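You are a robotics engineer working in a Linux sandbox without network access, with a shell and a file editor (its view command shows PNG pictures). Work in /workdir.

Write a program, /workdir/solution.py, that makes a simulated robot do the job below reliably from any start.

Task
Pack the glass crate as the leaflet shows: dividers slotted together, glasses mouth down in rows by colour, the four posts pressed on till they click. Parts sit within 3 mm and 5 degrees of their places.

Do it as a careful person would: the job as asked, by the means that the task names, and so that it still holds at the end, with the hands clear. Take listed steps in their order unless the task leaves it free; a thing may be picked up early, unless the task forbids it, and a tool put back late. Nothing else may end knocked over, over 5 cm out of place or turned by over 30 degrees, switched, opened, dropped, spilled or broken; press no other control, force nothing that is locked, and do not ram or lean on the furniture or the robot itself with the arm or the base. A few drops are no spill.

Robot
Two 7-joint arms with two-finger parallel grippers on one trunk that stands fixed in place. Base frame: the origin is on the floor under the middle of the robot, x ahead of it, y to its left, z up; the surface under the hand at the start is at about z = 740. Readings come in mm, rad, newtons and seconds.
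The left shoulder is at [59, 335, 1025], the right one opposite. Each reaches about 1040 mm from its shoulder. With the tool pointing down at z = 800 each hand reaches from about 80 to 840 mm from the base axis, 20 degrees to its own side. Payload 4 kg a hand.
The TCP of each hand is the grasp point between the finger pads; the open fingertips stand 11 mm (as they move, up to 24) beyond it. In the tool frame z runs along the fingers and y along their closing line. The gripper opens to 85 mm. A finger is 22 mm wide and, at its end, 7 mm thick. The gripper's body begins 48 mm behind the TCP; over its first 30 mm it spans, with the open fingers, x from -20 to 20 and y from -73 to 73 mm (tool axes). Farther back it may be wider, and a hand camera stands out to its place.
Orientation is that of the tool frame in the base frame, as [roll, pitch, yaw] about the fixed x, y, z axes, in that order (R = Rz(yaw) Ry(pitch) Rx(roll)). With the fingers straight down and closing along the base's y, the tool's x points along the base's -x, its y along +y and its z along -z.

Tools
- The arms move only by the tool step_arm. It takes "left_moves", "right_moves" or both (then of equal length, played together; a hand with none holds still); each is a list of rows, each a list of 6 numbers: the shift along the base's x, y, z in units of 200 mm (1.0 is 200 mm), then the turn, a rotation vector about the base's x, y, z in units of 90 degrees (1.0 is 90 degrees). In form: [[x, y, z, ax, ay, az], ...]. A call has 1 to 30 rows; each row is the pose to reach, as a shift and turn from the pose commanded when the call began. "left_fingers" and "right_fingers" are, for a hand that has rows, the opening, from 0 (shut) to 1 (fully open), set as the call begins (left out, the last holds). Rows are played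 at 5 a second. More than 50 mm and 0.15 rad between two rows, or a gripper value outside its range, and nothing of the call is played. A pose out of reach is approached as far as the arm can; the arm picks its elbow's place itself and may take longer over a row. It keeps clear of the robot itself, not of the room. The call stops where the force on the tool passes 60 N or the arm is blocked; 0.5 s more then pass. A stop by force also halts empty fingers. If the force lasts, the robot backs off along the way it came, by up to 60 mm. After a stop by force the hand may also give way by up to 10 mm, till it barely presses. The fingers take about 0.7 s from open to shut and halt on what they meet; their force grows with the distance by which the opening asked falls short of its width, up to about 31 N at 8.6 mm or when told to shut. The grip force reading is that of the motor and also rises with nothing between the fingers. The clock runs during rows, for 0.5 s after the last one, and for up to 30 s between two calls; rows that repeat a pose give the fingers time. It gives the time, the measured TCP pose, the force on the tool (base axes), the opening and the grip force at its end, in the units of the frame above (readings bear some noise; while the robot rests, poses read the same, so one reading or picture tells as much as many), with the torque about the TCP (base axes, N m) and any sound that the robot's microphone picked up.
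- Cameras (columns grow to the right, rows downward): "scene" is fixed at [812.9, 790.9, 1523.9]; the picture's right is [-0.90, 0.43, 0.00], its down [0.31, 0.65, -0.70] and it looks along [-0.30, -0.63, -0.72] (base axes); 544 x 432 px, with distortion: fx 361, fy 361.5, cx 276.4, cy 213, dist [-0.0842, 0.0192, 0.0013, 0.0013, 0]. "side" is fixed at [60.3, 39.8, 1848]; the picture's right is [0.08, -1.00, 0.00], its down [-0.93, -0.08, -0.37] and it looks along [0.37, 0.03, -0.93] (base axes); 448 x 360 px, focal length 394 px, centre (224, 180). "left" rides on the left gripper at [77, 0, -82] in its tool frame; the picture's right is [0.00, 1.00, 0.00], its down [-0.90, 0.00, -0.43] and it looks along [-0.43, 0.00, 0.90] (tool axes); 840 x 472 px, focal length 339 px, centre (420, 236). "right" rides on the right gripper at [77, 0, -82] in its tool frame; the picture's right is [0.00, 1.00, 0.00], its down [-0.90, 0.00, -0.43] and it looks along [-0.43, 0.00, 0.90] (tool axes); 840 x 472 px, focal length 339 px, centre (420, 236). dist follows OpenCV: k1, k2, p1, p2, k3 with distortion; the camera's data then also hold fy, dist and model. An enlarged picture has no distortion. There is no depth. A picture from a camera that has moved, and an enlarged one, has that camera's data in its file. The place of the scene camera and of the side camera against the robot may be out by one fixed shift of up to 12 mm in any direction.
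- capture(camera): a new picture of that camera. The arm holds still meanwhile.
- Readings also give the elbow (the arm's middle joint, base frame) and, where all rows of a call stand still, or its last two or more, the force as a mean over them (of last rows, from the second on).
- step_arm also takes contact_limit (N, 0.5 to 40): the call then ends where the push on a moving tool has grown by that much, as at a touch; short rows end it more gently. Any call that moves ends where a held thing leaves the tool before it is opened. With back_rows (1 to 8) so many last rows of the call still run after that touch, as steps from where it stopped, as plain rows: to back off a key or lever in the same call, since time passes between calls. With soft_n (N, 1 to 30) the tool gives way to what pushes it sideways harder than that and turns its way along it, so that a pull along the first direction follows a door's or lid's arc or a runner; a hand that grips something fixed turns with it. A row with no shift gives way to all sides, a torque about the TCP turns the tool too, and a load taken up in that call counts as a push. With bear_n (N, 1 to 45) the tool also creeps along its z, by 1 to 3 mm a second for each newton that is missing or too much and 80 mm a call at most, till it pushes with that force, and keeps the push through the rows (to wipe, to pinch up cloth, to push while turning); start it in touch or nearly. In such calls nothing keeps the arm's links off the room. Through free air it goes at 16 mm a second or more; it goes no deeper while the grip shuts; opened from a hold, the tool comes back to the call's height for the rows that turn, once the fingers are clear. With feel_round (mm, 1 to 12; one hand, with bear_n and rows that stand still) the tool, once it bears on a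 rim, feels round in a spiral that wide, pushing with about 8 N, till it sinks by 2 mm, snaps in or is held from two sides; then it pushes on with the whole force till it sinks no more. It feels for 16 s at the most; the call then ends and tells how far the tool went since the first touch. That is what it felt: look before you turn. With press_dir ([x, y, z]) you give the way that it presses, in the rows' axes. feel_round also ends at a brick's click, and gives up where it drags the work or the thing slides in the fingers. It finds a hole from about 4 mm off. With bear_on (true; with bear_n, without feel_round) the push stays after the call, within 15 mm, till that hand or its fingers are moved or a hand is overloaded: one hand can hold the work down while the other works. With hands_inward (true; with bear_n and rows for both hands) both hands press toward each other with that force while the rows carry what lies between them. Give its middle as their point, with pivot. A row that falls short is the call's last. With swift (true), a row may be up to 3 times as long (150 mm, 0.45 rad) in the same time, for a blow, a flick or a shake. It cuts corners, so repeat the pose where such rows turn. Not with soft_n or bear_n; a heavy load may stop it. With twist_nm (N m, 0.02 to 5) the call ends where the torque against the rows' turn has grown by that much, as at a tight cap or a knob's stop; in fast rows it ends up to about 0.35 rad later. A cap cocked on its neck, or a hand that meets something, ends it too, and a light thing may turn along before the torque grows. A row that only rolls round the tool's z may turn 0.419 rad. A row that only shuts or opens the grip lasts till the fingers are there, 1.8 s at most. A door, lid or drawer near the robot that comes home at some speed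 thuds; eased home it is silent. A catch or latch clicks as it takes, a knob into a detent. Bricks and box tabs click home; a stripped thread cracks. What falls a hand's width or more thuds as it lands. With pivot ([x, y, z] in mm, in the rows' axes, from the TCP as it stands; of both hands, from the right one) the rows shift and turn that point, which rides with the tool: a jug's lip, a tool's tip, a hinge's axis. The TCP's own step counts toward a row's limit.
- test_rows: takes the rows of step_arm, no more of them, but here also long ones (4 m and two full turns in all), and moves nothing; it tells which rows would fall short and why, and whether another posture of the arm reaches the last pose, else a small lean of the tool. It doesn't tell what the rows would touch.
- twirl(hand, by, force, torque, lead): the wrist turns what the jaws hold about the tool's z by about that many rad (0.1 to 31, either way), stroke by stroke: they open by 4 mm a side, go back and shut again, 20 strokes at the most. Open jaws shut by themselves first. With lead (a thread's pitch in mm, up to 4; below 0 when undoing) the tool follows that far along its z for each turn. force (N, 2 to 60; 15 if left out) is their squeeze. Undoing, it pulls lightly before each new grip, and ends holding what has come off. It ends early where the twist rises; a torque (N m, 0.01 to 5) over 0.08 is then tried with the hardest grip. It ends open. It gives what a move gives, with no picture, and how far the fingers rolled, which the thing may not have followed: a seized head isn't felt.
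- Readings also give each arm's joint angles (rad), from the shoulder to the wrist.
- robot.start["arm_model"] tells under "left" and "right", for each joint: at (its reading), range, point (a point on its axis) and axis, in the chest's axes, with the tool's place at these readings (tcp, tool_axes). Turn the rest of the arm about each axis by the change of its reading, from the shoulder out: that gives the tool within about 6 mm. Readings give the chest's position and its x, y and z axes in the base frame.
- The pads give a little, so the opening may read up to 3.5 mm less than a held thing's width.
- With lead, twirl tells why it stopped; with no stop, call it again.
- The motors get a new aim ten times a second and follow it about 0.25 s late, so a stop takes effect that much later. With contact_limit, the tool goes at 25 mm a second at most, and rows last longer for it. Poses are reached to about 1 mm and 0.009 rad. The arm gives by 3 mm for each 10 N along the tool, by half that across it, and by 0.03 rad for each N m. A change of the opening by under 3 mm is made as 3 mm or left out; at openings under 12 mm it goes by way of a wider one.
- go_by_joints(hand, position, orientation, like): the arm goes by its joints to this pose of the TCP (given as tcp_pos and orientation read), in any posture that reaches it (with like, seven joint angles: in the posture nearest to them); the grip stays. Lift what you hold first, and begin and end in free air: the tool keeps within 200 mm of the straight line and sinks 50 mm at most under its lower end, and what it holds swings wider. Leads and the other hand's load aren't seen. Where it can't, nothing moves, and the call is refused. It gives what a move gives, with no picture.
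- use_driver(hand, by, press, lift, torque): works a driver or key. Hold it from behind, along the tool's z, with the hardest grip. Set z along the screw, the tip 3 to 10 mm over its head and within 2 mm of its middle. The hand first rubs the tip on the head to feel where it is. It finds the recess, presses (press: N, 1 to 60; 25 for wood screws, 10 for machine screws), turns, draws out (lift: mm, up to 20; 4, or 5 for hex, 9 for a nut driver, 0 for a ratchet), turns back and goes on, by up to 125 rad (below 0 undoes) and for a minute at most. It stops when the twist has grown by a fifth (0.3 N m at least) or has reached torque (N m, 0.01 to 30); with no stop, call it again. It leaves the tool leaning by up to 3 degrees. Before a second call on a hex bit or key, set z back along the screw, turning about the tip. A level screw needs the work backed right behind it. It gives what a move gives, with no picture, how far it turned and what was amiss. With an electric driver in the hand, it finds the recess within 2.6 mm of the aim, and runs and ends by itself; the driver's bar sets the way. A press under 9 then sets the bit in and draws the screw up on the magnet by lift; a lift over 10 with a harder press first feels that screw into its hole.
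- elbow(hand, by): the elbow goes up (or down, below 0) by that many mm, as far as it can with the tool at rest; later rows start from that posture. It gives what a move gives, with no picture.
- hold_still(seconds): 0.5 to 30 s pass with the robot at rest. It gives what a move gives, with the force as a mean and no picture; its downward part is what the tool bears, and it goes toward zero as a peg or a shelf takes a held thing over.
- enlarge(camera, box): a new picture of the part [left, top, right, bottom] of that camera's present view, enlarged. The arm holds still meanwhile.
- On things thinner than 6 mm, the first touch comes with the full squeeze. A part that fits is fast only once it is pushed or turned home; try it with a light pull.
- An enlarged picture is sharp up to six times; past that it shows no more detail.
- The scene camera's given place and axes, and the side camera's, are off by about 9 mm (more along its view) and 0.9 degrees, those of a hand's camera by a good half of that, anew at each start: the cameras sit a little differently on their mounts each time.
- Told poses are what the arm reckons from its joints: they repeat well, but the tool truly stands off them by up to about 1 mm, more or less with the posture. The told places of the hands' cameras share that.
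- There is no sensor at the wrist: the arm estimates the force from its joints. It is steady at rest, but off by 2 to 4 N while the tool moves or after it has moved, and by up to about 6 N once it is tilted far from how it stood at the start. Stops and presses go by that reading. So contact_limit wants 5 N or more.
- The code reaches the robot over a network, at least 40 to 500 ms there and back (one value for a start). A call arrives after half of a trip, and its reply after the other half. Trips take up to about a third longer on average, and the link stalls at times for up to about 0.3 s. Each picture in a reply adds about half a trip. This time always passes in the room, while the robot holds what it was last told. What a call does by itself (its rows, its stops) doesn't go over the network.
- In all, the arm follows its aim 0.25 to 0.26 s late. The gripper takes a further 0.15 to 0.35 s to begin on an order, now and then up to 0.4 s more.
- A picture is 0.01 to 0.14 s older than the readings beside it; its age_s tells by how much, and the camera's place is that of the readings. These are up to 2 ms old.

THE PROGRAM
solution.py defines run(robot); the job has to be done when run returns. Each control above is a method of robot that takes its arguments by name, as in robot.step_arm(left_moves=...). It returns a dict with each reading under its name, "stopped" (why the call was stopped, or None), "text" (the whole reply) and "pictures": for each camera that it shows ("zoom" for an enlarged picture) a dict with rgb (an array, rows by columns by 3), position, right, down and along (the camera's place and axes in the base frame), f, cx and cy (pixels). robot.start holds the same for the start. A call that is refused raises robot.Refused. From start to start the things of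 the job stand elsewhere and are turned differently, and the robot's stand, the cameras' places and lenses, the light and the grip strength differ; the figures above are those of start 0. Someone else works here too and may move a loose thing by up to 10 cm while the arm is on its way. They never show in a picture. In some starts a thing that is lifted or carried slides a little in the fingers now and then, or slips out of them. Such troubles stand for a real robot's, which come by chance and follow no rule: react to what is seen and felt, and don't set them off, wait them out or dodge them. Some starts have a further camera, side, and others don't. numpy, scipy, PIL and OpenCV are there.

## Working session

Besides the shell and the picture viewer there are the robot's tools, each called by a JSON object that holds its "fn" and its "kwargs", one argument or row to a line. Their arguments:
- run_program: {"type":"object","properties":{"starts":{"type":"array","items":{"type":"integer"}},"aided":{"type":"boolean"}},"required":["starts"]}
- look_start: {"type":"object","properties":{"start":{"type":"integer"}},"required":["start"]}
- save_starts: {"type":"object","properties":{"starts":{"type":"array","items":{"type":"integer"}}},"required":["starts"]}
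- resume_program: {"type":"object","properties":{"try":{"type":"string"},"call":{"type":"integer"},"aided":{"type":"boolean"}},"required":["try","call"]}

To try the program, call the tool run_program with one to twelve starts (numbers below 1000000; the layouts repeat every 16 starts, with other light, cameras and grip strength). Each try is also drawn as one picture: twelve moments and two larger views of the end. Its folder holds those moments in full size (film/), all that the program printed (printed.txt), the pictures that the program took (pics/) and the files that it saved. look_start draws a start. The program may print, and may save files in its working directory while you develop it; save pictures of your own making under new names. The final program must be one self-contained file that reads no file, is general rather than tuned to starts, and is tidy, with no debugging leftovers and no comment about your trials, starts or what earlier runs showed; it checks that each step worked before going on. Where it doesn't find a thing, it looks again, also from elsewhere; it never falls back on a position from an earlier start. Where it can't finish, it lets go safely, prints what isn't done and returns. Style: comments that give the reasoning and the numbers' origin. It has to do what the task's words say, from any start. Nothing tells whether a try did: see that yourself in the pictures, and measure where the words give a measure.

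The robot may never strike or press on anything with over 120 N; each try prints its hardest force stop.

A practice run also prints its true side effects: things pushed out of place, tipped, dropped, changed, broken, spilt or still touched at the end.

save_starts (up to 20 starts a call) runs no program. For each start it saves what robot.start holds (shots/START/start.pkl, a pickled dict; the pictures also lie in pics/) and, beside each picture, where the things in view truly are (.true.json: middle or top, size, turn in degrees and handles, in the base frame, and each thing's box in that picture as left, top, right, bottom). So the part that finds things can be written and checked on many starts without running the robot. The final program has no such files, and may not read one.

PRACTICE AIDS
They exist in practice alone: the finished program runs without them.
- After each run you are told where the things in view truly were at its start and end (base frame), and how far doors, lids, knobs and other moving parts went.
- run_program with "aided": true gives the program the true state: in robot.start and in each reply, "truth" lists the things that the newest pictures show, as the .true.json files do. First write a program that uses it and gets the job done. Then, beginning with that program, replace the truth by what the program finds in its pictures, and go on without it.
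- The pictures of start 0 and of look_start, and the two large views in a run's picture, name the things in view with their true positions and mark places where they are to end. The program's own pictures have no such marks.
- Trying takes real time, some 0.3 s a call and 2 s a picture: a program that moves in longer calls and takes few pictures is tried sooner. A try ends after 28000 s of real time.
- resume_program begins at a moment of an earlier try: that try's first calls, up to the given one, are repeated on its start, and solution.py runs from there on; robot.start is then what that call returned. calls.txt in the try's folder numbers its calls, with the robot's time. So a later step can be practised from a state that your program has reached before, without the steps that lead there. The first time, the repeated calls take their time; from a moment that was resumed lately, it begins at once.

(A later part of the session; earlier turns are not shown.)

```bash
cd /workdir && cat dev/p1_base.py dev/p6_hand.py; cat dev/lg.sh dev/dbg.py
```

```text
"""Packs the glass crate: dividers, glasses by colour, stacking posts.

Lengths are in mm, angles in degrees, forces in N, and places in the base frame
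unless a comment says otherwise.
"""
import contextlib
import itertools

import cv2
import numpy as np
from scipy.ndimage import uniform_filter
from scipy.spatial.transform import Rotation

# ---------------------------------------------------------------------------
# The robot (from its data sheet, and from pictures of one hand by the other)
# ---------------------------------------------------------------------------
TABLE = 740.0
FULLY_OPEN = 85.0
SHOULDER = {"left": np.array([59.0, 335.0, 1025.0]), "right": np.array([59.0, -335.0, 1025.0])}
WRIST_BACK = 310.0          # wrist joint to TCP, by the arm's model
CAMERA_PLACE = np.array([77.0, 0.0, -81.0])                       # tool frame
CAMERA_AXES = np.array([[0.0, 1.0, 0.0], [-0.9024, 0.0, -0.431], [-0.431, 0.0, 0.9024]])
UP = np.array([0.0, 0.0, 1.0])


class Setback(Exception):
    """A step didn't work; it may be tried again."""


def turn_z(angle):
    c, s = np.cos(np.radians(angle)), np.sin(np.radians(angle))
    return np.array([[c, -s, 0.0], [s, c, 0.0], [0.0, 0.0, 1.0]])


def turn_y(angle):
    c, s = np.cos(np.radians(angle)), np.sin(np.radians(angle))
    return np.array([[c, 0.0, s], [0.0, 1.0, 0.0], [-s, 0.0, c]])


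def turned_by(vector):
    return Rotation.from_rotvec(vector, degrees=True).as_matrix()


def heading(angle):
    """The level unit vector at this angle from the base's x."""
    return turn_z(angle)[:, 0]


def bearing(vector):
    return np.degrees(np.arctan2(vector[1], vector[0]))


def wrapped(angle, period=360.0):
    return (angle + period / 2) % period - period / 2


def unit(vectors):
    return vectors / np.maximum(np.linalg.norm(vectors, axis=-1, keepdims=True), 1e-9)


def angle_between(a, b):
    return float(np.degrees(np.arccos(np.clip(unit(a) @ unit(b), -1, 1))))


def cheapest(options):
    """The choice with the lowest cost, of pairs (cost, choice)."""
    return min(options, key=lambda option: option[0])[1]


def apart(a, b):
    """The level distance between two places."""
    return float(np.hypot(a[0] - b[0], a[1] - b[1]))


def tool_axes(yaw, tilt=0.0):
    """The tool pointing down, its camera looking toward `yaw`. A tilt above 0 swings the
    fingers toward that side about their closing line, which puts the camera low."""
    return turn_z(yaw) @ turn_y(-tilt) @ np.diag([-1.0, 1.0, -1.0])


def fingertip(opening):
    """How far the tips stand beyond the TCP: 11 mm open and 24 mm shut, on a 57 mm link."""
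    return 24.2 - 57.0 + np.sqrt(57.0 ** 2 - (opening / 2 - 5.5) ** 2)


# ---------------------------------------------------------------------------
# Moving a hand
# ---------------------------------------------------------------------------
UPPER_ARM, FOREARM = 421.0, 314.0
TRAVEL_HEIGHT = 900.0       # a held glass hangs 64 mm lower and still clears the others
DIVIDER_TRAVEL_HEIGHT = 866.0       # it hangs 45 mm lower and meets nothing over 800 high
PARKED = {"left": np.array([460.0, 420.0, 950.0]), "right": np.array([480.0, -350.0, 950.0])}


class Dropped(Setback):
    """What the hand held has left it, at `place`."""

    def __init__(self, part, place):
        super().__init__(f"the {part.name} slipped out of the fingers")
        self.place = place


class OutOfReach(Setback):
    """The arm couldn't get where it was sent."""


def stand_of(axes):
    """A tool's stand as a yaw about its own axis and a lean (a rotation vector) from straight down."""
    along = axes[:, 2]
    lean = unit(np.cross(along, UP)) * angle_between(along, -UP)
    return bearing(-turned_by(-lean) @ axes[:, 0]), lean


def gentle_shares(rows):
    """How far along a move of this many full rows each row is, with short ones at both ends."""
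    pace = np.r_[0.4, np.ones(int(np.ceil(rows)) - 1), 0.7, 0.3] if rows > 1 else np.array([0.6, 0.4])
    return np.cumsum(pace) / pace.sum()


def hand_boxes(opening):
    """The half of the hand at +y, as boxes (lowest and highest corner) in the tool frame."""
    half, tip = opening / 2, fingertip(opening)
    return np.array([((-11, half, tip - 38), (11, half + 7, tip)),               # pad
                     ((-9, half + 7, tip - 45), (9, half + 14, tip - 10)),       # its back
                     ((-16, half, tip - 60), (16, half + 24, tip - 34)),         # knuckle
                     ((-20, 0, -78), (20, half + 36, tip - 48)),                 # links
                     ((-40, 0, -150), (40, 45, -78)),                            # body
                     ((-57, 0, -125), (-30, 25, -85)),                           # cable box
                     ((55, 0, -170), (103, 48, -82)),                            # camera
                     ((-48, 0, -330), (60, 48, -150))])                          # wrist


def hand_skin(tcp, axes, opening, count=2):
    """For each of the hand's boxes and each side, count x count x count points that span it."""
    boxes, shares = hand_boxes(opening), box_corners(*[np.linspace(0, 1, count)] * 3)
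    points = boxes[:, :1] + shares * (boxes[:, 1:] - boxes[:, :1])
    return np.stack([points, points * [1, -1, 1]], axis=1) @ axes.T + tcp


def hand_clearance(tcp, axes, opening, points, most=15.0):
    """The distance, up to `most`, from the hand to the nearest of these points."""
    boxes = hand_boxes(opening)
    local = (points - tcp) @ axes
    local[:, 1] = np.abs(local[:, 1])
    local = local[np.all((local > boxes.min(axis=(0, 1)) - most) & (local < boxes.max(axis=(0, 1)) + most), axis=1)]
    outside = np.maximum(boxes[:, None, 0] - local, local - boxes[:, None, 1])
    distances = np.linalg.norm(np.maximum(outside, 0), axis=-1) + np.minimum(outside.max(axis=-1), 0)
    return distances.min(initial=most)


class Hand:
    """One arm. Its yaw counts on through the wrist's one turn of travel, whose middle is where
    the camera looks back at the shoulder."""

    def __init__(self, robot, side):
        self.robot, self.side = robot, side
        self.mount = np.zeros(6)
        self.held = None            # the part in the fingers, in the tool's frame
        self.grasp = None           # how it was taken
        self.clicks = 0
        self.yaw = 0.0
        self.read(robot.start)

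    def read(self, reply):
        self.reply = reply
        self.tcp = np.array(reply[self.side + "_tcp_pos"], float)
        self.axes = Rotation.from_euler("xyz", reply[self.side + "_orientation"]).as_matrix()
        self.opening = reply[self.side + "_width"]
        self.force = np.array(reply[self.side + "_force"], float)  #D
        self.joints = reply[self.side + "_joint angles"]
        yaw, self.lean = stand_of(self.axes)
        self.yaw += wrapped(yaw - self.yaw)
        self.clicks += any(line.startswith("heard") and ("snap" in line or "click" in line)
                           for line in reply["text"].splitlines())
        if self.held and (self.opening < self.grasp.width / 2 or "held thing left" in (reply.get("stopped") or "")):
            part, self.held = self.held, None
            raise Dropped(part, self.tcp)
        return reply

    @property
    def carried(self):
        """The held part in the base frame."""
        return self.held.out_of(self.tcp, self.axes)

    @property
    def travel_height(self):
        return DIVIDER_TRAVEL_HEIGHT if self.held and self.held.kind == "divider" else TRAVEL_HEIGHT

    def middle_yaw(self, place):
        return bearing(np.asarray(place) - SHOULDER[self.side]) + 180.0

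    def roll(self, place, yaw):
        """How far the wrist is from the middle of its travel."""
        return wrapped(yaw - self.middle_yaw(place))

    def wrist(self, place, axes):
        """From the shoulder to the wrist joint."""
        return np.asarray(place) - WRIST_BACK * axes[:, 2] - SHOULDER[self.side]

    def strain(self, place, axes):
        """How awkward a pose is: near 0 well inside the arm's range, 1 or more at its limits."""
        reach = self.wrist(place, axes)
        distance = np.linalg.norm(reach)
        if not 250 < distance < UPPER_ARM + FOREARM:
            return 9.0
        out = reach / distance
        foot = (distance ** 2 + UPPER_ARM ** 2 - FOREARM ** 2) / (2 * distance)
        elbow = foot * out + np.sqrt(UPPER_ARM ** 2 - foot ** 2) * unit(UP - out[2] * out)
        bend = angle_between(reach - elbow, axes[:, 2])
        roll = abs(self.roll(place, stand_of(axes)[0]))
        wrist = SHOULDER[self.side] + reach
        # The elbow folds to 243 mm, the wrist bends by 117 degrees and rolls by 175. The trunk
        # keeps it some 60 mm from the base's axis, and a wall stands at the table's right end.
        return max((distance - 660) / 55, (340 - distance) / 65, (bend - 95) / 17, (roll - 120) / 45,
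                   np.sqrt(roll / 1800), (190 - apart(wrist, (0, 0))) / 80, (-500 - wrist[1]) / 70)

    @property
    def wound_up(self):
        """Whether the shoulder or the wrist has gone over into its mirror posture. That reaches
        the same poses, but meets the stops of the rolling joints."""
        return max(np.abs(self.joints[0:5:2])) > 1.5 or self.joints[5] < 0.3

    def unwind(self):
        """Brings the arm, high over its parking place, into the posture with the elbow up and the
        rolling joints amid their travel."""
        home = np.r_[PARKED[self.side][:2], 1090.0]
        with contextlib.suppress(OutOfReach):
            self.rise(home[2])
        try:
            self.read(self.robot.go_by_joints(hand=self.side, position=home.tolist(), orientation=[np.pi, 0.0, 0.0],
                                              like=[0.0, 0.1, 0.0, 1.5, 0.0, 1.5, 0.0]))
        except self.robot.Refused:
            self.go(home, tool_axes(180))
        self.yaw = self.middle_yaw(self.tcp) + self.roll(self.tcp, self.yaw)

    def park(self):
        if self.wound_up:
            self.unwind()
        self.rise()
        if apart(self.tcp, PARKED[self.side]) > 60 or np.linalg.norm(self.lean) > 10:
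            self.go(PARKED[self.side], tool_axes(180))

    def play(self, poses, opening=None, **options):
        """One call of step_arm. The rows are counted from the pose as read, while the robot
        counts from the pose last commanded: that takes out what the last move left over."""
        rows = [[*((place - self.tcp) / 200).tolist(),
                 *(Rotation.from_matrix(axes @ self.axes.T).as_rotvec(degrees=True) / 90).tolist()]
                for place, axes in poses]
        options[self.side + "_moves"] = rows
        if opening is not None:
            options[self.side + "_fingers"] = float(np.clip(opening / FULLY_OPEN, 0, 1))
        try:
            return self.read(self.robot.step_arm(**options))
        except self.robot.Refused as refusal:
            raise Setback(f"a move of the {self.side} arm was refused ({refusal})") from None

    def play_freely(self, poses, opening=None):
        # 22 rows keep a call's turn under half a turn, which a rotation vector can hold.
        for part in np.array_split(np.arange(len(poses)), (len(poses) + 21) // 22):
            reply = self.play([poses[i] for i in part], opening)
            if reply["stopped"] or "out of reach" in reply["text"]:
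                raise OutOfReach(f"the {self.side} arm didn't get there ({reply['stopped'] or 'out of reach'})")

    def path(self, place, axes):
        """Poses from here to there that start and end gently. TCP and wrist go straight, but
        bend outward where the wrist would pass closer to the shoulder than the elbow folds."""
        yaw, lean = stand_of(axes)
        yaw = self.middle_yaw(place) + self.roll(place, yaw)
        nearest = min(300.0, *(np.hypot(*self.wrist(*end)[:2]) for end in ((self.tcp, self.axes), (place, axes))))

        def pose(share):
            turned = turned_by(self.lean + share * (lean - self.lean)) @ tool_axes(self.yaw + share * (yaw - self.yaw))
            point = self.tcp + share * (place - self.tcp)
            out = self.wrist(point, turned) * [1, 1, 0]
            return point + unit(out) * max(0.0, nearest - np.linalg.norm(out)), turned

        shares = np.linspace(0, 1, 41)
        points, stands = map(np.array, zip(*map(pose, shares)))
        # A row may go 50 mm and turn by 8.6 degrees; a load is carried more gently.
        ways = np.linalg.norm(np.diff(points, axis=0), axis=1) / (30.0 if self.held else 45.0)
        turns = np.degrees(Rotation.from_matrix(stands[1:] @ stands[:-1].transpose(0, 2, 1)).magnitude()) / 7.5
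        rows = np.r_[0, np.cumsum(np.maximum(ways, turns) + 1e-6)]
        return [pose(share) for share in np.interp(gentle_shares(rows[-1]) * rows[-1], rows, shares)]

    def go(self, place, axes, opening=None, rest=0):
        """A move through free air."""
        poses = self.path(np.array(place, float), axes)
        self.play_freely(poses + poses[-1:] * rest, opening)

    def pose_at(self, place, axes):
        """Like `go`, and then takes out what is left: moves end up to 1 mm and 0.5 degrees off."""
        self.go(place, axes, rest=2)
        if np.linalg.norm(self.tcp - place) > 0.5:
            self.go(place, axes, rest=1)

    def shift(self, way, step):
        self.play_freely([(self.tcp + share * way, self.axes) for share in gentle_shares(np.linalg.norm(way) / step)])

    def rise(self, height=None):
        way = (height or self.travel_height) - self.tcp[2]
        if way > 1:
            self.shift(way * UP, 30.0 if self.held else 45.0)

    def travel(self, place, axes, opening=None):
        """Up, across and down to `place`."""
        self.rise()
        self.go([place[0], place[1], max(place[2], self.travel_height)], axes, opening)
        self.go(place, axes, rest=2)

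    def feel(self, way, limit=8.0, step=2.5):
        """Goes by `way` and tells whether a touch stopped it. The arm follows 0.25 s late and
        gives 0.3 mm a newton, so each mm of `step` adds up to 4 N to a touch."""
        places = np.linspace(self.tcp, self.tcp + way, int(np.linalg.norm(way) / step) + 2)[1:]
        for part in np.array_split(places, (len(places) + 29) // 30):
            if self.play([(place, self.axes) for place in part], contact_limit=limit)["stopped"]:
                return True
        return False

    def feel_round(self, width, push):
        """Searches in a spiral for the way down, and pushes on when it has found it."""
        self.play([(self.tcp, self.axes)] * 2, bear_n=push, feel_round=width, press_dir=[0.0, 0.0, -1.0])

    def grip(self, opening):
        self.play([(self.tcp, self.axes)] * 2, opening)

    def close_on(self, grasp):
        """Shuts the fingers, and checks by their opening that the part is between them."""
        self.grip(0)
        print('   gripped', self.opening, self.tcp - grasp.tcp, self.force)  #D
        if abs(self.opening - grasp.width) > min(4.0, grasp.width / 2):
            self.grip(grasp.width + grasp.play)
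            raise Setback(f"the fingers didn't close on the {grasp.part.name}")
        self.grasp, self.held = grasp, grasp.part.within(self.tcp, self.axes)
        self.held.origin[1] += grasp.held.middle[1] - self.held.middle[1]      # the fingers centre it

    def let_go(self, wider, away=45.0 * UP):
        """Opens the fingers and leaves the part, which it returns as it was left."""
        part, self.held = self.carried, None
        self.grip(max(self.opening, self.grasp.width) + wider)
        self.shift(away, 15.0)
        return part

    def look(self):
        picture = self.robot.capture(camera=self.side)["pictures"][self.side]
        return View(picture, self.tcp, self.axes, self.opening, self.mount).veil_fingers()

    def look_from(self, eye, axes):
        """Brings the camera to `eye` and takes a picture once the arm is at rest."""
        self.rise()
        self.go(eye - axes @ CAMERA_PLACE, axes, None if self.held else FULLY_OPEN, rest=2)
        view = self.look()
        if self.held:
            view.veil(self.carried.skin())
        return view

    def look_at(self, place, height, yaw, back, obstacles=np.zeros((0, 3))):
        """A picture of a place on the table from about `height` over it and `back` before it,
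        with the yaw and tilt near this one that suit the arm best."""
        options = []
        for turn, tilt, higher in itertools.product(range(-30, 31, 10), (0, -10, 10, -20, 20), (0, 70)):
            eye, axes = np.r_[place[:2], TABLE + height + higher] - back * heading(yaw), tool_axes(yaw + turn, tilt)
            tcp = eye - axes @ CAMERA_PLACE
            options.append((4 * self.strain(tcp, axes) ** 2 + abs(turn) / 60 + abs(tilt) / 30 + higher / 50
                            + 15 - hand_clearance(tcp, axes, FULLY_OPEN, obstacles), (eye, axes)))
        return self.look_from(*cheapest(options))


#!/bin/sh
# notable lines of runs
for r in "$@"; do echo "== $r"; grep -n "Setback\|Giving\|packed\|didn't\|unwinding\|felt round\|pressed top\|DROP\|meeting\|in air\|pass it\|\[\(left\|right\) $X" $r/log.txt | grep -v "heard: snap$" | cut -c1-${W:-220}; echo "snaps $(grep -c 'heard: snap' $r/log.txt)"; done


# ===== development only =====
import pickle as _pk, sys as _sys
np.set_printoptions(precision=2, suppress=True, linewidth=200)
_N = [0]
_TR = {}
def _dump(hand, view, truth, tag):
    _pk.dump(dict(png=cv2.imencode('.png', view.rgb)[1], f=view.focus, c=view.middle, tcp=view.tcp, axes=view.axes, opening=view.opening,
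                  side=hand.side, mount=hand.mount.copy(), truth=truth, tag=tag, time=hand.reply['time_s'], yaw=hand.yaw, lean=hand.lean, held=hand.held and dict(vars(hand.held))), open('w%03d_%s.pkl' % (_N[0], tag), 'wb'))
    view.number = _N[0]
    _N[0] += 1
def _look(self):
    r = self.robot.capture(camera=self.side)
    view = View(r['pictures'][self.side], self.tcp, self.axes, self.opening, self.mount).veil_fingers()
    f = _sys._getframe(1)
    while f.f_code.co_name in ('look_from', '<listcomp>', 'look_at', 'more_views'): f = f.f_back
    if r.get('truth'): _TR['now'] = r['truth']
    _dump(self, view, r.get('truth'), f.f_code.co_name)
    return view
Hand.look = _look
_LOG = open('log.txt', 'w')
_print = print
def print(*a, **k):
    _print(*a, **k, file=_LOG, flush=True)
_read = Hand.read
_JL = open('joints.txt', 'w')
def _read2(self, reply):
    t = reply.get('text', '')
    lines = [l for l in t.splitlines() if not l.startswith(('left_', 'right_', 'chest', 'time_s', 'left joints', 'right joints'))]
    lines = [l.replace('the force on the tool changed by as much as was asked; the commanded pose now lies on the row\'s line, as far along as the tool got', 'touch') for l in lines]
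    lines = [l for l in lines if not l.endswith('touch')]
    if lines and reply is not self.robot.start:
        print('      [%s %.0f] %s' % (self.side, reply['time_s'], ' / '.join(lines)[:300]))
    try:
        return _read(self, reply)
    finally:
        _print(reply['time_s'], self.side, self.tcp, 'yaw %.0f' % self.yaw, np.array(reply[self.side + '_joint angles']), np.array(reply[self.side + '_elbow']), self.force, self.opening, file=_JL, flush=True)
Hand.read = _read2
```

{"fn": "run_program", "kwargs": {
  "starts": [4,5,6,7,8,9,10,11],
  "aided": true
}}

```text
start 4: the program ran to its end; ended at 1366 s after 653 calls; force stops 0; side effects: none; picture: runs/015_start4/film.png
truly, at the start (base frame, mm): glass crate middle [501.0, 82.0, 768.0], turned 4.0 degrees; white divider middle [572.0, 376.0, 766.0], turned -96.0 degrees; black divider middle [681.0, 363.0, 766.0], turned -96.0 degrees; white divider middle [517.0, 382.0, 766.0], turned -96.0 degrees; black divider middle [626.0, 369.0, 766.0], turned -96.0 degrees; green glass middle [465.0, -128.0, 781.0], turned -86.0 degrees; green glass middle [611.0, -389.0, 773.0], turned 5.0 degrees; green glass middle [762.0, -250.0, 773.0], turned 152.0 degrees; orange glass middle [478.0, -304.0, 781.0], turned -86.0 degrees; orange glass middle [565.0, -121.0, 781.0], turned -86.0 degrees; orange glass middle [754.0, -147.0, 773.0], turned -161.0 degrees; blue glass middle [471.0, -216.0, 781.0], turned -86.0 degrees; blue glass middle [571.0, -209.0, 781.0], turned -86.0 degrees; blue glass middle [678.0, -289.0, 781.0], turned -86.0 degrees; stacking post middle [437.0, 497.0, 759.0], turned -176.0 degrees; stacking post middle [451.0, 420.0, 768.0], turned -96.0 degrees
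truly, at the end (base frame, mm): glass crate middle [501.0, 82.0, 768.0], turned 4.0 degrees; white divider middle [533.0, 84.0, 765.0], turned 94.0 degrees; black divider middle [504.0, 51.0, 765.0], turned -176.0 degrees; white divider middle [496.0, 272.0, 771.0], turned -110.0 degrees; black divider middle [499.0, 114.0, 765.0], turned 4.0 degrees; green glass middle [431.0, 144.0, 780.0], turned -57.0 degrees; green glass middle [560.0, 151.0, 780.0], turned 56.0 degrees; green glass middle [496.0, 146.0, 780.0], turned -159.0 degrees; orange glass middle [478.0, -304.0, 781.0], turned -86.0 degrees; orange glass middle [565.0, -121.0, 781.0], turned -86.0 degrees; orange glass middle [754.0, -147.0, 773.0], turned -161.0 degrees; blue glass middle [471.0, -216.0, 781.0], turned -86.0 degrees; blue glass middle [571.0, -209.0, 781.0], turned -86.0 degrees; blue glass middle [678.0, -289.0, 781.0], turned -86.0 degrees; stacking post middle [437.0, 497.0, 759.0], turned -176.0 degrees; stacking post middle [402.0, -31.0, 808.0], turned -143.0 degrees

start 5: the program ran to its end; ended at 768 s after 361 calls; force stops 0; side effects: none; picture: runs/015_start5/film.png
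truly, at the start (base frame, mm): glass crate middle [417.0, 114.0, 768.0], turned -85.0 degrees; white divider middle [455.0, 414.0, 766.0], turned -91.0 degrees; black divider middle [565.0, 412.0, 766.0], turned -91.0 degrees; white divider middle [400.0, 415.0, 766.0], turned -91.0 degrees; black divider middle [510.0, 413.0, 766.0], turned -91.0 degrees; green glass middle [329.0, -84.0, 781.0], turned -139.0 degrees; green glass middle [439.0, -281.0, 781.0], turned -96.0 degrees; green glass middle [547.0, -203.0, 781.0], turned -96.0 degrees; orange glass middle [339.0, -271.0, 781.0], turned -96.0 degrees; orange glass middle [456.0, -106.0, 781.0], turned -96.0 degrees; orange glass middle [556.0, -116.0, 781.0], turned -96.0 degrees; blue glass middle [348.0, -183.0, 781.0], turned -96.0 degrees; blue glass middle [418.0, -185.0, 781.0], turned 176.0 degrees; blue glass middle [538.0, -291.0, 781.0], turned -96.0 degrees; stacking post middle [394.0, 575.0, 751.0], turned 73.0 degrees; stacking post middle [331.0, 446.0, 768.0], turned -91.0 degrees
truly, at the end (base frame, mm): glass crate middle [417.0, 114.0, 768.0], turned -84.0 degrees; white divider middle [414.0, 146.0, 765.0], turned -175.0 degrees; black divider middle [449.0, 117.0, 765.0], turned 95.0 degrees; white divider middle [420.0, 82.0, 765.0], turned 6.0 degrees; black divider middle [385.0, 110.0, 765.0], turned 95.0 degrees; green glass middle [480.0, 120.0, 780.0], turned -164.0 degrees; green glass middle [475.0, 183.0, 780.0], turned -60.0 degrees; green glass middle [487.0, 57.0, 780.0], turned 177.0 degrees; orange glass middle [339.0, -271.0, 781.0], turned -96.0 degrees; orange glass middle [456.0, -106.0, 781.0], turned -96.0 degrees; orange glass middle [556.0, -116.0,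 781.0], turned -96.0 degrees; blue glass middle [348.0, -183.0, 781.0], turned -96.0 degrees; blue glass middle [418.0, -185.0, 781.0], turned 176.0 degrees; blue glass middle [538.0, -291.0, 781.0], turned -96.0 degrees; stacking post middle [394.0, 575.0, 751.0], turned 73.0 degrees; stacking post middle [301.0, 209.0, 808.0], turned -177.0 degrees

start 6: the program ran to its end; ended at 1405 s after 624 calls; force stops 0; side effects: none; picture: runs/015_start6/film.png
truly, at the start (base frame, mm): glass crate middle [435.0, -60.0, 768.0], turned -93.0 degrees; white divider middle [451.0, 294.0, 766.0], turned -90.0 degrees; black divider middle [561.0, 293.0, 766.0], turned -90.0 degrees; white divider middle [396.0, 294.0, 766.0], turned -90.0 degrees; black divider middle [506.0, 294.0, 766.0], turned -90.0 degrees; green glass middle [323.0, -246.0, 781.0], turned 69.0 degrees; green glass middle [434.0, -438.0, 781.0], turned -96.0 degrees; green glass middle [566.0, -355.0, 781.0], turned -167.0 degrees; orange glass middle [357.0, -433.0, 781.0], turned 160.0 degrees; orange glass middle [455.0, -278.0, 781.0], turned 179.0 degrees; orange glass middle [551.0, -273.0, 781.0], turned -96.0 degrees; blue glass middle [344.0, -341.0, 781.0], turned -96.0 degrees; blue glass middle [466.0, -360.0, 781.0], turned -97.0 degrees; blue glass middle [549.0, -438.0, 781.0], turned -86.0 degrees; stacking post middle [347.0, 410.0, 759.0], turned -99.0 degrees; stacking post middle [327.0, 325.0, 768.0], turned -90.0 degrees
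truly, at the end (base frame, mm): glass crate middle [436.0, -60.0, 768.0], turned -93.0 degrees; white divider middle [437.0, -28.0, 765.0], turned -3.0 degrees; black divider middle [468.0, -61.0, 765.0], turned -93.0 degrees; white divider middle [441.0, 169.0, 769.0], turned -75.0 degrees; black divider middle [404.0, -59.0, 765.0], turned -93.0 degrees; green glass middle [500.0, -64.0, 780.0], turned 14.0 degrees; green glass middle [496.0, -128.0, 780.0], turned 84.0 degrees; green glass middle [503.0, 0.0, 780.0], turned -125.0 degrees; orange glass middle [357.0, -433.0, 781.0], turned 160.0 degrees; orange glass middle [455.0, -278.0, 781.0], turned 179.0 degrees; orange glass middle [551.0, -273.0, 781.0], turned -96.0 degrees; blue glass middle [344.0, -341.0, 781.0], turned -96.0 degrees; blue glass middle [467.0, -360.0, 781.0], turned -97.0 degrees; blue glass middle [549.0, -438.0, 781.0], turned -86.0 degrees; stacking post middle [347.0, 410.0, 759.0], turned -99.0 degrees; stacking post middle [351.0, 219.0, 759.0], turned 166.0 degrees

start 7: the program ran to its end; ended at 1565 s after 720 calls; force stops 0; side effects: none; picture: runs/015_start7/film.png
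truly, at the start (base frame, mm): glass crate middle [613.0, 84.0, 768.0], turned 175.0 degrees; white divider middle [605.0, 375.0, 766.0], turned -90.0 degrees; black divider middle [715.0, 375.0, 766.0], turned -90.0 degrees; white divider middle [550.0, 375.0, 766.0], turned -90.0 degrees; black divider middle [660.0, 375.0, 766.0], turned -90.0 degrees; green glass middle [477.0, -165.0, 781.0], turned -84.0 degrees; green glass middle [596.0, -329.0, 781.0], turned -84.0 degrees; green glass middle [663.0, -228.0, 781.0], turned -135.0 degrees; orange glass middle [512.0, -325.0, 781.0], turned 170.0 degrees; orange glass middle [576.0, -154.0, 781.0], turned -84.0 degrees; orange glass middle [676.0, -143.0, 781.0], turned -84.0 degrees; blue glass middle [487.0, -252.0, 781.0], turned -84.0 degrees; blue glass middle [586.0, -241.0, 781.0], turned -84.0 degrees; blue glass middle [850.0, -238.0, 773.0], turned -19.0 degrees; stacking post middle [474.0, 443.0, 759.0], turned 134.0 degrees; stacking post middle [452.0, 406.0, 759.0], turned 25.0 degrees
truly, at the end (base frame, mm): glass crate middle [615.0, 88.0, 768.0], turned 173.0 degrees; white divider middle [647.0, 84.0, 765.0], turned 83.0 degrees; black divider middle [611.0, 56.0, 765.0], turned -7.0 degrees; white divider middle [583.0, 92.0, 765.0], turned -97.0 degrees; black divider middle [619.0, 120.0, 765.0], turned 173.0 degrees; green glass middle [628.0, -130.0, 781.0], turned -63.0 degrees; green glass middle [583.0, -57.0, 773.0], turned 100.0 degrees; green glass middle [671.0, 18.0, 780.0], turned -97.0 degrees; orange glass middle [512.0, -325.0, 781.0], turned 170.0 degrees; orange glass middle [572.0, -155.0, 781.0], turned -85.0 degrees; orange glass middle [679.0, -142.0, 781.0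], turned -84.0 degrees; blue glass middle [487.0, -252.0, 781.0], turned -84.0 degrees; blue glass middle [586.0, -241.0, 781.0], turned -84.0 degrees; blue glass middle [850.0, -238.0, 773.0], turned -19.0 degrees; stacking post middle [732.0, 181.0, 808.0], turned -33.0 degrees; stacking post middle [452.0, 406.0, 759.0], turned 25.0 degrees

start 8: the program ran to its end; ended at 813 s after 404 calls; force stops 0; side effects: none; picture: runs/015_start8/film.png
truly, at the start (base frame, mm): glass crate middle [596.0, -23.0, 768.0], turned -89.0 degrees; white divider middle [605.0, 281.0, 766.0], turned -81.0 degrees; black divider middle [714.0, 299.0, 766.0], turned -81.0 degrees; white divider middle [551.0, 272.0, 766.0], turned -81.0 degrees; black divider middle [660.0, 290.0, 766.0], turned -81.0 degrees; green glass middle [464.0, -242.0, 781.0], turned -85.0 degrees; green glass middle [552.0, -426.0, 781.0], turned -87.0 degrees; green glass middle [843.0, -374.0, 773.0], turned 155.0 degrees; orange glass middle [479.0, -418.0, 781.0], turned -85.0 degrees; orange glass middle [574.0, -225.0, 781.0], turned -31.0 degrees; orange glass middle [678.0, -256.0, 781.0], turned -136.0 degrees; blue glass middle [500.0, -329.0, 781.0], turned 13.0 degrees; blue glass middle [571.0, -321.0, 781.0], turned -85.0 degrees; blue glass middle [679.0, -400.0, 781.0], turned -85.0 degrees; stacking post middle [484.0, 361.0, 759.0], turned -110.0 degrees; stacking post middle [493.0, 320.0, 759.0], turned 158.0 degrees
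truly, at the end (base frame, mm): glass crate middle [596.0, -23.0, 768.0], turned -89.0 degrees; white divider middle [596.0, -55.0, 765.0], turned -180.0 degrees; black divider middle [628.0, -22.0, 765.0], turned -89.0 degrees; white divider middle [596.0, 9.0, 765.0], turned -180.0 degrees; black divider middle [564.0, -23.0, 765.0], turned -90.0 degrees; green glass middle [660.0, 41.0, 780.0], turned -54.0 degrees; green glass middle [661.0, -86.0, 780.0], turned -60.0 degrees; green glass middle [660.0, -22.0, 780.0], turned 81.0 degrees; orange glass middle [479.0, -418.0, 781.0], turned -85.0 degrees; orange glass middle [570.0, -224.0, 781.0], turned -32.0 degrees; orange glass middle [694.0, -253.0, 781.0], turned -152.0 degrees; blue glass middle [500.0, -329.0, 781.0], turned 13.0 degrees; blue glass middle [571.0, -321.0, 781.0], turned -85.0 degrees; blue glass middle [679.0, -400.0, 781.0], turned -85.0 degrees; stacking post middle [484.0, 361.0, 759.0], turned -110.0 degrees; stacking post middle [489.0, 82.0, 808.0], turned 147.0 degrees

start 9: the program ran to its end; ended at 936 s after 466 calls; force stops 0; side effects: none; picture: runs/015_start9/film.png
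truly, at the start (base frame, mm): glass crate middle [522.0, 25.0, 768.0], turned -92.0 degrees; white divider middle [516.0, 305.0, 766.0], turned -93.0 degrees; black divider middle [626.0, 298.0, 766.0], turned -93.0 degrees; white divider middle [461.0, 308.0, 766.0], turned -93.0 degrees; black divider middle [571.0, 302.0, 766.0], turned -93.0 degrees; green glass middle [403.0, -173.0, 781.0], turned -34.0 degrees; green glass middle [490.0, -363.0, 781.0], turned -90.0 degrees; green glass middle [569.0, -268.0, 781.0], turned 89.0 degrees; orange glass middle [365.0, -360.0, 781.0], turned 91.0 degrees; orange glass middle [490.0, -187.0, 781.0], turned -90.0 degrees; orange glass middle [721.0, -176.0, 773.0], turned -70.0 degrees; blue glass middle [390.0, -275.0, 781.0], turned -90.0 degrees; blue glass middle [490.0, -275.0, 781.0], turned -90.0 degrees; blue glass middle [717.0, -268.0, 773.0], turned 111.0 degrees; stacking post middle [399.0, 533.0, 751.0], turned 114.0 degrees; stacking post middle [396.0, 322.0, 759.0], turned -14.0 degrees
truly, at the end (base frame, mm): glass crate middle [522.0, 25.0, 768.0], turned -92.0 degrees; white divider middle [523.0, 56.0, 765.0], turned -2.0 degrees; black divider middle [554.0, 24.0, 765.0], turned -92.0 degrees; white divider middle [521.0, -8.0, 765.0], turned -2.0 degrees; black divider middle [490.0, 25.0, 765.0], turned -92.0 degrees; green glass middle [583.0, -41.0, 780.0], turned 148.0 degrees; green glass middle [540.0, -341.0, 773.0], turned 31.0 degrees; green glass middle [587.0, 23.0, 780.0], turned 43.0 degrees; orange glass middle [365.0, -360.0, 781.0], turned 92.0 degrees; orange glass middle [490.0, -187.0, 781.0], turned -90.0 degrees; orange glass middle [721.0, -176.0, 773.0],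 turned -70.0 degrees; blue glass middle [390.0, -275.0, 781.0], turned -90.0 degrees; blue glass middle [588.0, 87.0, 780.0], turned -62.0 degrees; blue glass middle [717.0, -268.0, 773.0], turned 111.0 degrees; stacking post middle [399.0, 533.0, 751.0], turned 114.0 degrees; stacking post middle [419.0, 134.0, 808.0], turned -162.0 degrees

start 10: the program ran to its end; ended at 1005 s after 512 calls; force stops 0; side effects: none; picture: runs/015_start10/film.png
truly, at the start (base frame, mm): glass crate middle [419.0, 109.0, 768.0], turned -84.0 degrees; white divider middle [476.0, 473.0, 766.0], turned -93.0 degrees; black divider middle [585.0, 468.0, 766.0], turned -93.0 degrees; white divider middle [421.0, 475.0, 766.0], turned -93.0 degrees; black divider middle [530.0, 470.0, 766.0], turned -93.0 degrees; green glass middle [328.0, -123.0, 781.0], turned -91.0 degrees; green glass middle [452.0, -291.0, 781.0], turned -31.0 degrees; green glass middle [669.0, -210.0, 773.0], turned 171.0 degrees; orange glass middle [350.0, -293.0, 781.0], turned 171.0 degrees; orange glass middle [413.0, -133.0, 781.0], turned -44.0 degrees; orange glass middle [625.0, -120.0, 773.0], turned -96.0 degrees; blue glass middle [327.0, -211.0, 781.0], turned -91.0 degrees; blue glass middle [427.0, -212.0, 781.0], turned -91.0 degrees; blue glass middle [533.0, -262.0, 781.0], turned -92.0 degrees; stacking post middle [319.0, 558.0, 759.0], turned -93.0 degrees; stacking post middle [272.0, 509.0, 751.0], turned 175.0 degrees
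truly, at the end (base frame, mm): glass crate middle [419.0, 110.0, 768.0], turned -85.0 degrees; white divider middle [416.0, 142.0, 765.0], turned -175.0 degrees; black divider middle [387.0, 106.0, 765.0], turned 95.0 degrees; white divider middle [422.0, 78.0, 765.0], turned 5.0 degrees; black divider middle [451.0, 112.0, 765.0], turned 95.0 degrees; green glass middle [481.0, 115.0, 780.0], turned 56.0 degrees; green glass middle [477.0, 179.0, 780.0], turned 19.0 degrees; green glass middle [488.0, 52.0, 780.0], turned -132.0 degrees; orange glass middle [350.0, -293.0, 781.0], turned 171.0 degrees; orange glass middle [413.0, -133.0, 781.0], turned -44.0 degrees; orange glass middle [625.0, -120.0, 773.0], turned -96.0 degrees; blue glass middle [327.0, -211.0, 781.0], turned -91.0 degrees; blue glass middle [427.0, -212.0, 781.0], turned -91.0 degrees; blue glass middle [533.0, -262.0, 781.0], turned -92.0 degrees; stacking post middle [321.0, 558.0, 759.0], turned -7.0 degrees; stacking post middle [272.0, 509.0, 751.0], turned 175.0 degrees

start 11: the program ran to its end; ended at 1124 s after 521 calls; force stops 0; side effects: none; picture: runs/015_start11/film.png
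truly, at the start (base frame, mm): glass crate middle [495.0, 114.0, 768.0], turned -94.0 degrees; white divider middle [506.0, 422.0, 766.0], turned -91.0 degrees; black divider middle [616.0, 420.0, 766.0], turned -91.0 degrees; white divider middle [451.0, 424.0, 766.0], turned -91.0 degrees; black divider middle [561.0, 421.0, 766.0], turned -91.0 degrees; green glass middle [381.0, -116.0, 781.0], turned -95.0 degrees; green glass middle [475.0, -312.0, 781.0], turned 170.0 degrees; green glass middle [580.0, -160.0, 781.0], turned -4.0 degrees; orange glass middle [348.0, -272.0, 781.0], turned -13.0 degrees; orange glass middle [470.0, -115.0, 781.0], turned 133.0 degrees; orange glass middle [712.0, -115.0, 773.0], turned 122.0 degrees; blue glass middle [373.0, -204.0, 781.0], turned -95.0 degrees; blue glass middle [483.0, -205.0, 781.0], turned -62.0 degrees; blue glass middle [587.0, -272.0, 781.0], turned 52.0 degrees; stacking post middle [349.0, 535.0, 759.0], turned -101.0 degrees; stacking post middle [388.0, 432.0, 759.0], turned -69.0 degrees
truly, at the end (base frame, mm): glass crate middle [493.0, 115.0, 768.0], turned -95.0 degrees; white divider middle [496.0, 147.0, 765.0], turned 176.0 degrees; black divider middle [525.0, 112.0, 765.0], turned -95.0 degrees; white divider middle [491.0, 82.0, 765.0], turned 176.0 degrees; black divider middle [461.0, 116.0, 765.0], turned 85.0 degrees; green glass middle [558.0, 110.0, 780.0], turned -126.0 degrees; green glass middle [563.0, 174.0, 780.0], turned -119.0 degrees; green glass middle [552.0, 45.0, 780.0], turned -98.0 degrees; orange glass middle [348.0, -272.0, 781.0], turned -13.0 degrees; orange glass middle [470.0, -115.0, 781.0], turned 133.0 degrees; orange glass middle [712.0, -115.0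, 773.0], turned 122.0 degrees; blue glass middle [373.0, -204.0, 781.0], turned -95.0 degrees; blue glass middle [483.0, -205.0, 781.0], turned -62.0 degrees; blue glass middle [587.0, -272.0, 781.0], turned 52.0 degrees; stacking post middle [351.0, 534.0, 759.0], turned -11.0 degrees; stacking post middle [391.0, 432.0, 759.0], turned 17.0 degrees
```

```bash
cd /workdir && X=zzz W=150 sh dev/lg.sh runs/015_start4 runs/015_start6 | head -120
```

```text
== runs/015_start4
15:DROP white divider [535.8 226.2 866.1]
16:Setback: the white divider slipped out of the fingers.
31:The white divider didn't go in.
37:The white divider didn't go in.
43:The white divider didn't go in.
44:Setback: the white divider wouldn't go in.
57:DROP white divider [491.  228.2 865.9]
58:Setback: the white divider slipped out of the fingers.
69:chose white divider [507. 309. 768.] left pass it to the other hand yaw -95 lean 11 w 36+12 cost 3.62 [-58.  -5.  18.] t 338.4
73:   meeting 0.96 [ 372.95 -126.33  972.31] [ 0.   -0.71 -0.71] [ 444.05 -157.56  979.27] [-0.    0.7  -0.71]
75:   in air [ 0.09  0.   -0.06] 0.3224871930411495 0.85
82:The white divider didn't go in.
88:The white divider didn't go in.
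94:The white divider didn't go in.
95:Setback: the white divider wouldn't go in.
101:The white divider didn't go in.
105:The white divider didn't go in.
111:The white divider didn't go in.
112:Setback: the white divider wouldn't go in.
118:The white divider didn't go in.
124:The white divider didn't go in.
132:Setback: the white divider isn't seen in its place.
133:Giving up on white divider a step failed 6 times over
153:DROP black divider [617.3 378.7 865.2]
154:Setback: the black divider slipped out of the fingers.
170:chose black divider [628. 345. 756.] left pass it to the other hand yaw 107 lean 0 w 34+12 cost 3.43 [-44.  12.  24.] t 755.4
174:   meeting 2.11 [ 470.44 -143.87  938.31] [-0.5  -0.87 -0.03] [ 423.68 -148.78  987.74] [-0.16  0.63 -0.76]
176:   in air [0.35 1.53 1.17] 0.732855434513699 0.64
198:DROP green glass [ 505.2 -102.4  900. ]
199:Setback: the green glass slipped out of the fingers.
200:unwinding right [0.279, 0.38, -0.19, 2.189, -0.281, -0.03, 0.396]
225:DROP green glass [ 620.2 -329.3  899.3]
226:Setback: the green glass slipped out of the fingers.
246:chose green glass [ 358. -458.  763.] right pass it to the other hand yaw 133 lean 8 w 52+16 cost 3.35 [10  0 22] t 1074.6
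250:   meeting 2.94 [ 429.63 -151.55  955.8 ] [ 0.    0.87 -0.5 ] [ 430.04 -121.96  986.05] [-0.   -0.51 -0.86]
254:Setback: the right arm didn't get there (stopped in row 4 (right hand): the arm was blocked (upper arm on something outside); the commanded pose i
277:chose green glass [ 358. -457.  763.] right pass it to the other hand yaw 133 lean 8 w 52+16 cost 3.35 [10  0 22] t 1147.8
288:   meeting 2.91 [429.63 292.43 949.59] [ 0.    1.   -0.03] [429.91 303.72 990.34] [ 0.   -0.04 -1.  ]
298:   in air [1.39 0.09 0.73] 3.2028289433756907 0.91
348:DROP red post [437.9 358.2 900. ]
349:Setback: the red post slipped out of the fingers.
402:Not packed: white divider, orange glass, orange glass, orange glass, blue glass, blue glass, blue glass, red post, red post, red post
snaps 1
== runs/015_start6
16:DROP white divider [483.1 116.7 865.7]
17:Setback: the white divider slipped out of the fingers.
37:Setback: the white divider isn't where it was.
46:DROP white divider [472.7 222.1 866.2]
47:Setback: the white divider slipped out of the fingers.
53:chose white divider [406. 164. 755.] left pass it to the other hand yaw 99 lean 8 w 36+12 cost 3.45 [72. -6. 18.] t 284.4
57:   meeting 0.93 [500.51 177.06 964.24] [ 0.   -0.97 -0.26] [416.2  153.37 986.56] [-0.01  0.22 -0.98]
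59:   in air [-8.66  0.06 -3.85] 0.4619978183982151 0.72
66:The white divider didn't go in.
72:The white divider didn't go in.
78:The white divider didn't go in.
79:Setback: the white divider wouldn't go in.
89:Setback: no white divider was found that can be taken.
98:Setback: no white divider was found that can be taken.
104:chose white divider [266. 422. 758.] left pass it to the other hand yaw 89 lean 0 w 4+20 cost 10.10 [72.  0. 21.] t 567.4
106:Setback: the white divider isn't where it was.
107:Giving up on white divider a step failed 6 times over
130:DROP black divider [516.3 221.6 865.6]
131:Setback: the black divider slipped out of the fingers.
136:chose black divider [539. 242. 767.] left pass it to the other hand yaw 96 lean 18 w 4+20 cost 3.69 [-72   0  15] t 770.7
140:Setback: the hands can't pass the black divider as it is held.
149:chose black divider [538. 242. 757.] left pass it to the other hand yaw 91 lean 1 w 35+12 cost 3.42 [58. 11. 13.] t 848.6
153:   meeting 1.10 [ 373.38 -270.09  971.59] [ 0.   -0.71 -0.71] [ 444.44 -290.42  984.95] [-0.02  0.36 -0.93]
155:   in air [-0.13 -1.27 -0.32] 6.232041396786549 0.85
177:DROP green glass [ 444.3 -337.   900. ]
178:Setback: the green glass slipped out of the fingers.
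179:unwinding right [1.21, 0.377, 1.162, 2.47, 0.065, 0.005, -0.696]
203:DROP green glass [ 356.8 -248.2  899.9]
204:Setback: the green glass slipped out of the fingers.
224:chose green glass [ 443. -427.  773.] right pass it to the other hand yaw -133 lean 7 w 52+16 cost 3.44 [10  0 14] t 1183.2
228:   meeting 1.52 [ 430.41 -300.6   967.28] [-0.09  0.15 -0.98] [ 430.26 -250.27  963.77] [-0.01 -0.99 -0.12]
230:   in air [-0.93  0.56  0.09] 2.7748232421107932 0.82
232:unwinding left [-0.349, 1.435, -1.435, 1.95, -0.155, 0.017, 1.55]
249:DROP red post [341.7 168.2 900. ]
250:Setback: the red post slipped out of the fingers.
272:Not packed: white divider, orange glass, orange glass, orange glass, blue glass, blue glass, blue glass, red post, red post, red post
snaps 1
```

```bash
cd /workdir && X=zzz W=150 sh dev/lg.sh runs/015_start7 runs/015_start9 runs/015_start10 runs/015_start11 | head -150
```

```text
== runs/015_start7
15:DROP white divider [593.1 396.8 865.7]
16:Setback: the white divider slipped out of the fingers.
33:chose white divider [576. 354. 752.] left pass it to the other hand yaw -91 lean 1 w 36+12 cost 3.45 [58. -7. 17.] t 175.7
37:   meeting 0.85 [487.87 319.06 974.33] [ 0.   -0.71 -0.71] [416.14 288.29 981.64] [-0.01  0.6  -0.8 ]
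39:   in air [ 0.83 -2.96  0.72] 0.5476167724248503 0.82
46:The white divider didn't go in.
53:Setback: the right arm didn't get there (out of reach).
77:The black divider didn't go in.
85:Setback: the black divider isn't seen in its place.
93:DROP black divider [616.3 142.3 865.8]
94:Setback: the black divider slipped out of the fingers.
99:chose black divider [617. 125. 788.] left pass it to the other hand yaw 163 lean 9 w 4+20 cost -4.74 [44.  0. 21.] t 505.5
103:Setback: the hands can't pass the black divider as it is held.
112:Setback: the black divider slipped out of the fingers.
150:DROP green glass [ 619.7 -126.5  898.8]
151:Setback: the green glass slipped out of the fingers.
177:DROP green glass [ 581.8 -149.2  900.3]
178:Setback: the green glass slipped out of the fingers.
188:Setback: no green glass was found that can be taken.
198:Setback: no green glass was found that can be taken.
208:Setback: no green glass was found that can be taken.
218:Setback: no green glass was found that can be taken.
228:Setback: no green glass was found that can be taken.
229:Giving up on green glass a step failed 6 times over
239:Setback: no green glass was found that can be taken.
249:Setback: no green glass was found that can be taken.
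259:Setback: no green glass was found that can be taken.
269:Setback: no green glass was found that can be taken.
279:Setback: no green glass was found that can be taken.
289:Setback: no green glass was found that can be taken.
290:Giving up on green glass a step failed 6 times over
300:DROP red post [540.1 265.5 900.7]
301:Setback: the red post slipped out of the fingers.
317:   felt round 4.281268377706738 [-0.4  2.5  8. ]
324:Not packed: green glass, green glass, orange glass, orange glass, orange glass, blue glass, blue glass, blue glass, red post, red post, red post
snaps 1
== runs/015_start9
15:DROP white divider [505.4 262.9 865.4]
16:Setback: the white divider slipped out of the fingers.
33:chose white divider [454. 291. 762.] left pass it to the other hand yaw -106 lean 0 w 36+12 cost 3.41 [58.  5. 18.] t 170.2
37:   meeting 0.93 [ 371.94 -180.17  968.72] [ 0.   -0.87 -0.5 ] [ 443.79 -209.64  983.41] [ 0.01  0.51 -0.86]
39:   in air [-1.33  1.63 -0.53] 6.173883238982449 0.61
81:DROP green glass [ 498.5 -310.1  899.7]
82:Setback: the green glass slipped out of the fingers.
83:unwinding right [0.33, 0.274, 0.298, 2.388, 0.267, -0.124, -0.353]
108:DROP green glass [442.5 -58.  899.7]
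109:Setback: the green glass slipped out of the fingers.
130:chose green glass [ 584. -135.  761.] right pass it to the other hand yaw -113 lean 8 w 52+16 cost 3.42 [10  0 22] t 594.6
134:   meeting 4.12 [ 430.   -206.99  962.76] [ 0.    0.71 -0.71] [ 429.83 -175.25  983.27] [ 0.01 -0.71 -0.71]
136:   in air [10.06  0.04  2.33] 7.286658612020247 0.59
138:Setback: the fingers didn't close on the green glass.
149:chose green glass [ 580. -123.  771.] right pass it to the other hand yaw -106 lean 2 w 52+16 cost 3.33 [10  0 22] t 714.9
153:   meeting 0.77 [429.97 225.49 951.  ] [ 0.    0.97 -0.26] [429.82 264.47 983.98] [ 0.01 -0.61 -0.79]
155:   in air [ 0.47  4.67 -1.12] 1.7161539462940547 0.81
172:DROP red post [402.  208.7 899.9]
173:Setback: the red post slipped out of the fingers.
195:Not packed: orange glass, orange glass, orange glass, blue glass, blue glass, blue glass, red post, red post, red post
snaps 1
== runs/015_start10
15:DROP white divider [464.1 469.5 865.8]
16:Setback: the white divider slipped out of the fingers.
36:DROP white divider [446.4 267.1 865.1]
37:Setback: the white divider slipped out of the fingers.
43:chose white divider [412. 313. 753.] left pass it to the other hand yaw -100 lean 7 w 36+12 cost 3.52 [58.  5. 18.] t 212.1
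47:   meeting 0.98 [371.53 -96.75 973.95] [ 0.   -0.71 -0.71] [ 444.02 -130.08  978.95] [-0.    0.72 -0.7 ]
49:   in air [ 2.76 -2.97 -2.43] 7.082282626051598 0.83
71:DROP black divider [502.1 364.3 866. ]
72:Setback: the black divider slipped out of the fingers.
99:DROP green glass [ 639.2 -205.2  899.8]
100:Setback: the green glass slipped out of the fingers.
101:unwinding right [-0.087, 0.552, -0.305, 1.885, 0.002, 0.129, 0.271]
125:DROP green glass [329.3 -16.4 899.9]
126:Setback: the green glass slipped out of the fingers.
136:chose green glass [539. -53. 765.] right pass it to the other hand yaw -165 lean 6 w 52+16 cost 3.28 [10  0 14] t 592.3
140:   meeting 1.53 [ 430.25 -125.8   943.94] [ 0.    0.97 -0.26] [ 429.99 -103.04  989.25] [ 0.   -0.27 -0.96]
142:   in air [-0.37 -0.06 -0.43] 2.6817885709354456 0.81
145:Setback: the right arm didn't get there (stopped in row 5 (right hand): the arm was blocked (forearm on something outside); the commanded pose is 
199:chose green glass [ 740. -167.  765.] right pass it to the other hand yaw 180 lean 14 w 52+16 cost 3.40 [10  0 22] t 730.6
211:   meeting 1.01 [429.9  312.74 947.83] [ 0.    1.   -0.03] [429.79 339.9  988.24] [ 0.01 -0.37 -0.93]
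221:   in air [ 0.78  1.33 -1.57] 1.2938952732102615 0.82
282:DROP red post [395.6 361.4 899.2]
283:Setback: the red post slipped out of the fingers.
358:Not packed: orange glass, orange glass, orange glass, blue glass, blue glass, blue glass, red post, red post, red post
snaps 1
== runs/015_start11
15:DROP white divider [477.3 425.1 865.8]
16:Setback: the white divider slipped out of the fingers.
36:DROP white divider [472.4 217.4 866.1]
37:Setback: the white divider slipped out of the fingers.
43:chose white divider [457. 298. 771.] left pass it to the other hand yaw 128 lean 11 w 36+12 cost 3.49 [-44.   8.  17.] t 232.1
47:   meeting 2.02 [473.44 344.35 971.2 ] [ 0.   -0.71 -0.71] [416.   317.49 982.05] [ 0.    0.59 -0.81]
49:   in air [-0.37  0.25  0.31] 0.49554918079542004 0.86
71:DROP black divider [621.  379.4 865.2]
72:Setback: the black divider slipped out of the fingers.
76:chose black divider [588. 385. 756.] left pass it to the other hand yaw -98 lean 1 w 35+12 cost 3.41 [-72. -10.  14.] t 430.0
79:Setback: the fingers met something on their way to the black divider.
83:chose black divider [589. 385. 757.] left pass it to the other hand yaw -97 lean 0 w 34+12 cost 3.46 [ 72. -12.  12.] t 483.4
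87:   meeting 2.68 [486.95 -62.6  970.23] [ 0.35 -0.61 -0.71] [ 446.45 -106.4   985.68] [-0.16  0.27 -0.95]
89:   in air [0.99 1.74 3.43] 6.4975060254864765 0.84
111:DROP green glass [ 536.4 -133.3  900.6]
112:Setback: the green glass slipped out of the fingers.
113:unwinding right [0.963, 0.445, 0.564, 2.135, 0.077, 0.051, -0.489]
137:DROP green glass [ 480.1 -135.9  900.5]
138:Setback: the green glass slipped out of the fingers.
149:chose green glass [462. -27. 773.] right pass it to the other hand yaw -131 lean 1 w 53+14 cost 3.24 [ 0.  0. 24.] t 765.4
153:   meeting 1.14 [429.84 303.52 960.83] [ 0.    1.   -0.03] [422.29 361.46 966.64] [ 0.36 -0.88 -0.32]
155:   in air [-1.09 -0.16 -1.08] 1.3780022431919803 0.8
164:chose green glass [ 707. -213.  765.] right pass it to the other hand yaw 120 lean 25 w 52+16 cost 3.77 [10  0 14] t 830.6
168:   meeting 2.67 [ 429.92 -113.89  946.28] [ 0.    0.97 -0.26] [ 430.14 -100.22  989.26] [-0.   -0.32 -0.95]
170:   in air [ 0.76 -0.23 -2.83] 3.3844140054418173 0.76
173:Setback: the right arm didn't get there (stopped in row 6 (right hand): the arm was blocked (forearm on something outside); the commanded pose is 
175:Setback: the right arm didn't get there (stopped in row 3 (right hand): the arm was blocked (forearm on something outside); the commanded pose is 
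177:Setback: the right arm didn't get there (stopped in row 3 (right hand): the arm was blocked; the commanded pose is now the measured one).
250:DROP red post [428.6 320.7 899.5]
251:Setback: the red post slipped out of the fingers.
289:   felt round -0.9398519655837845 [ 2.5 -3.  -1.9]
303:Not packed: orange glass, orange glass, orange glass, blue glass, blue glass, blue glass, red post, red post, red post
snaps 1
```

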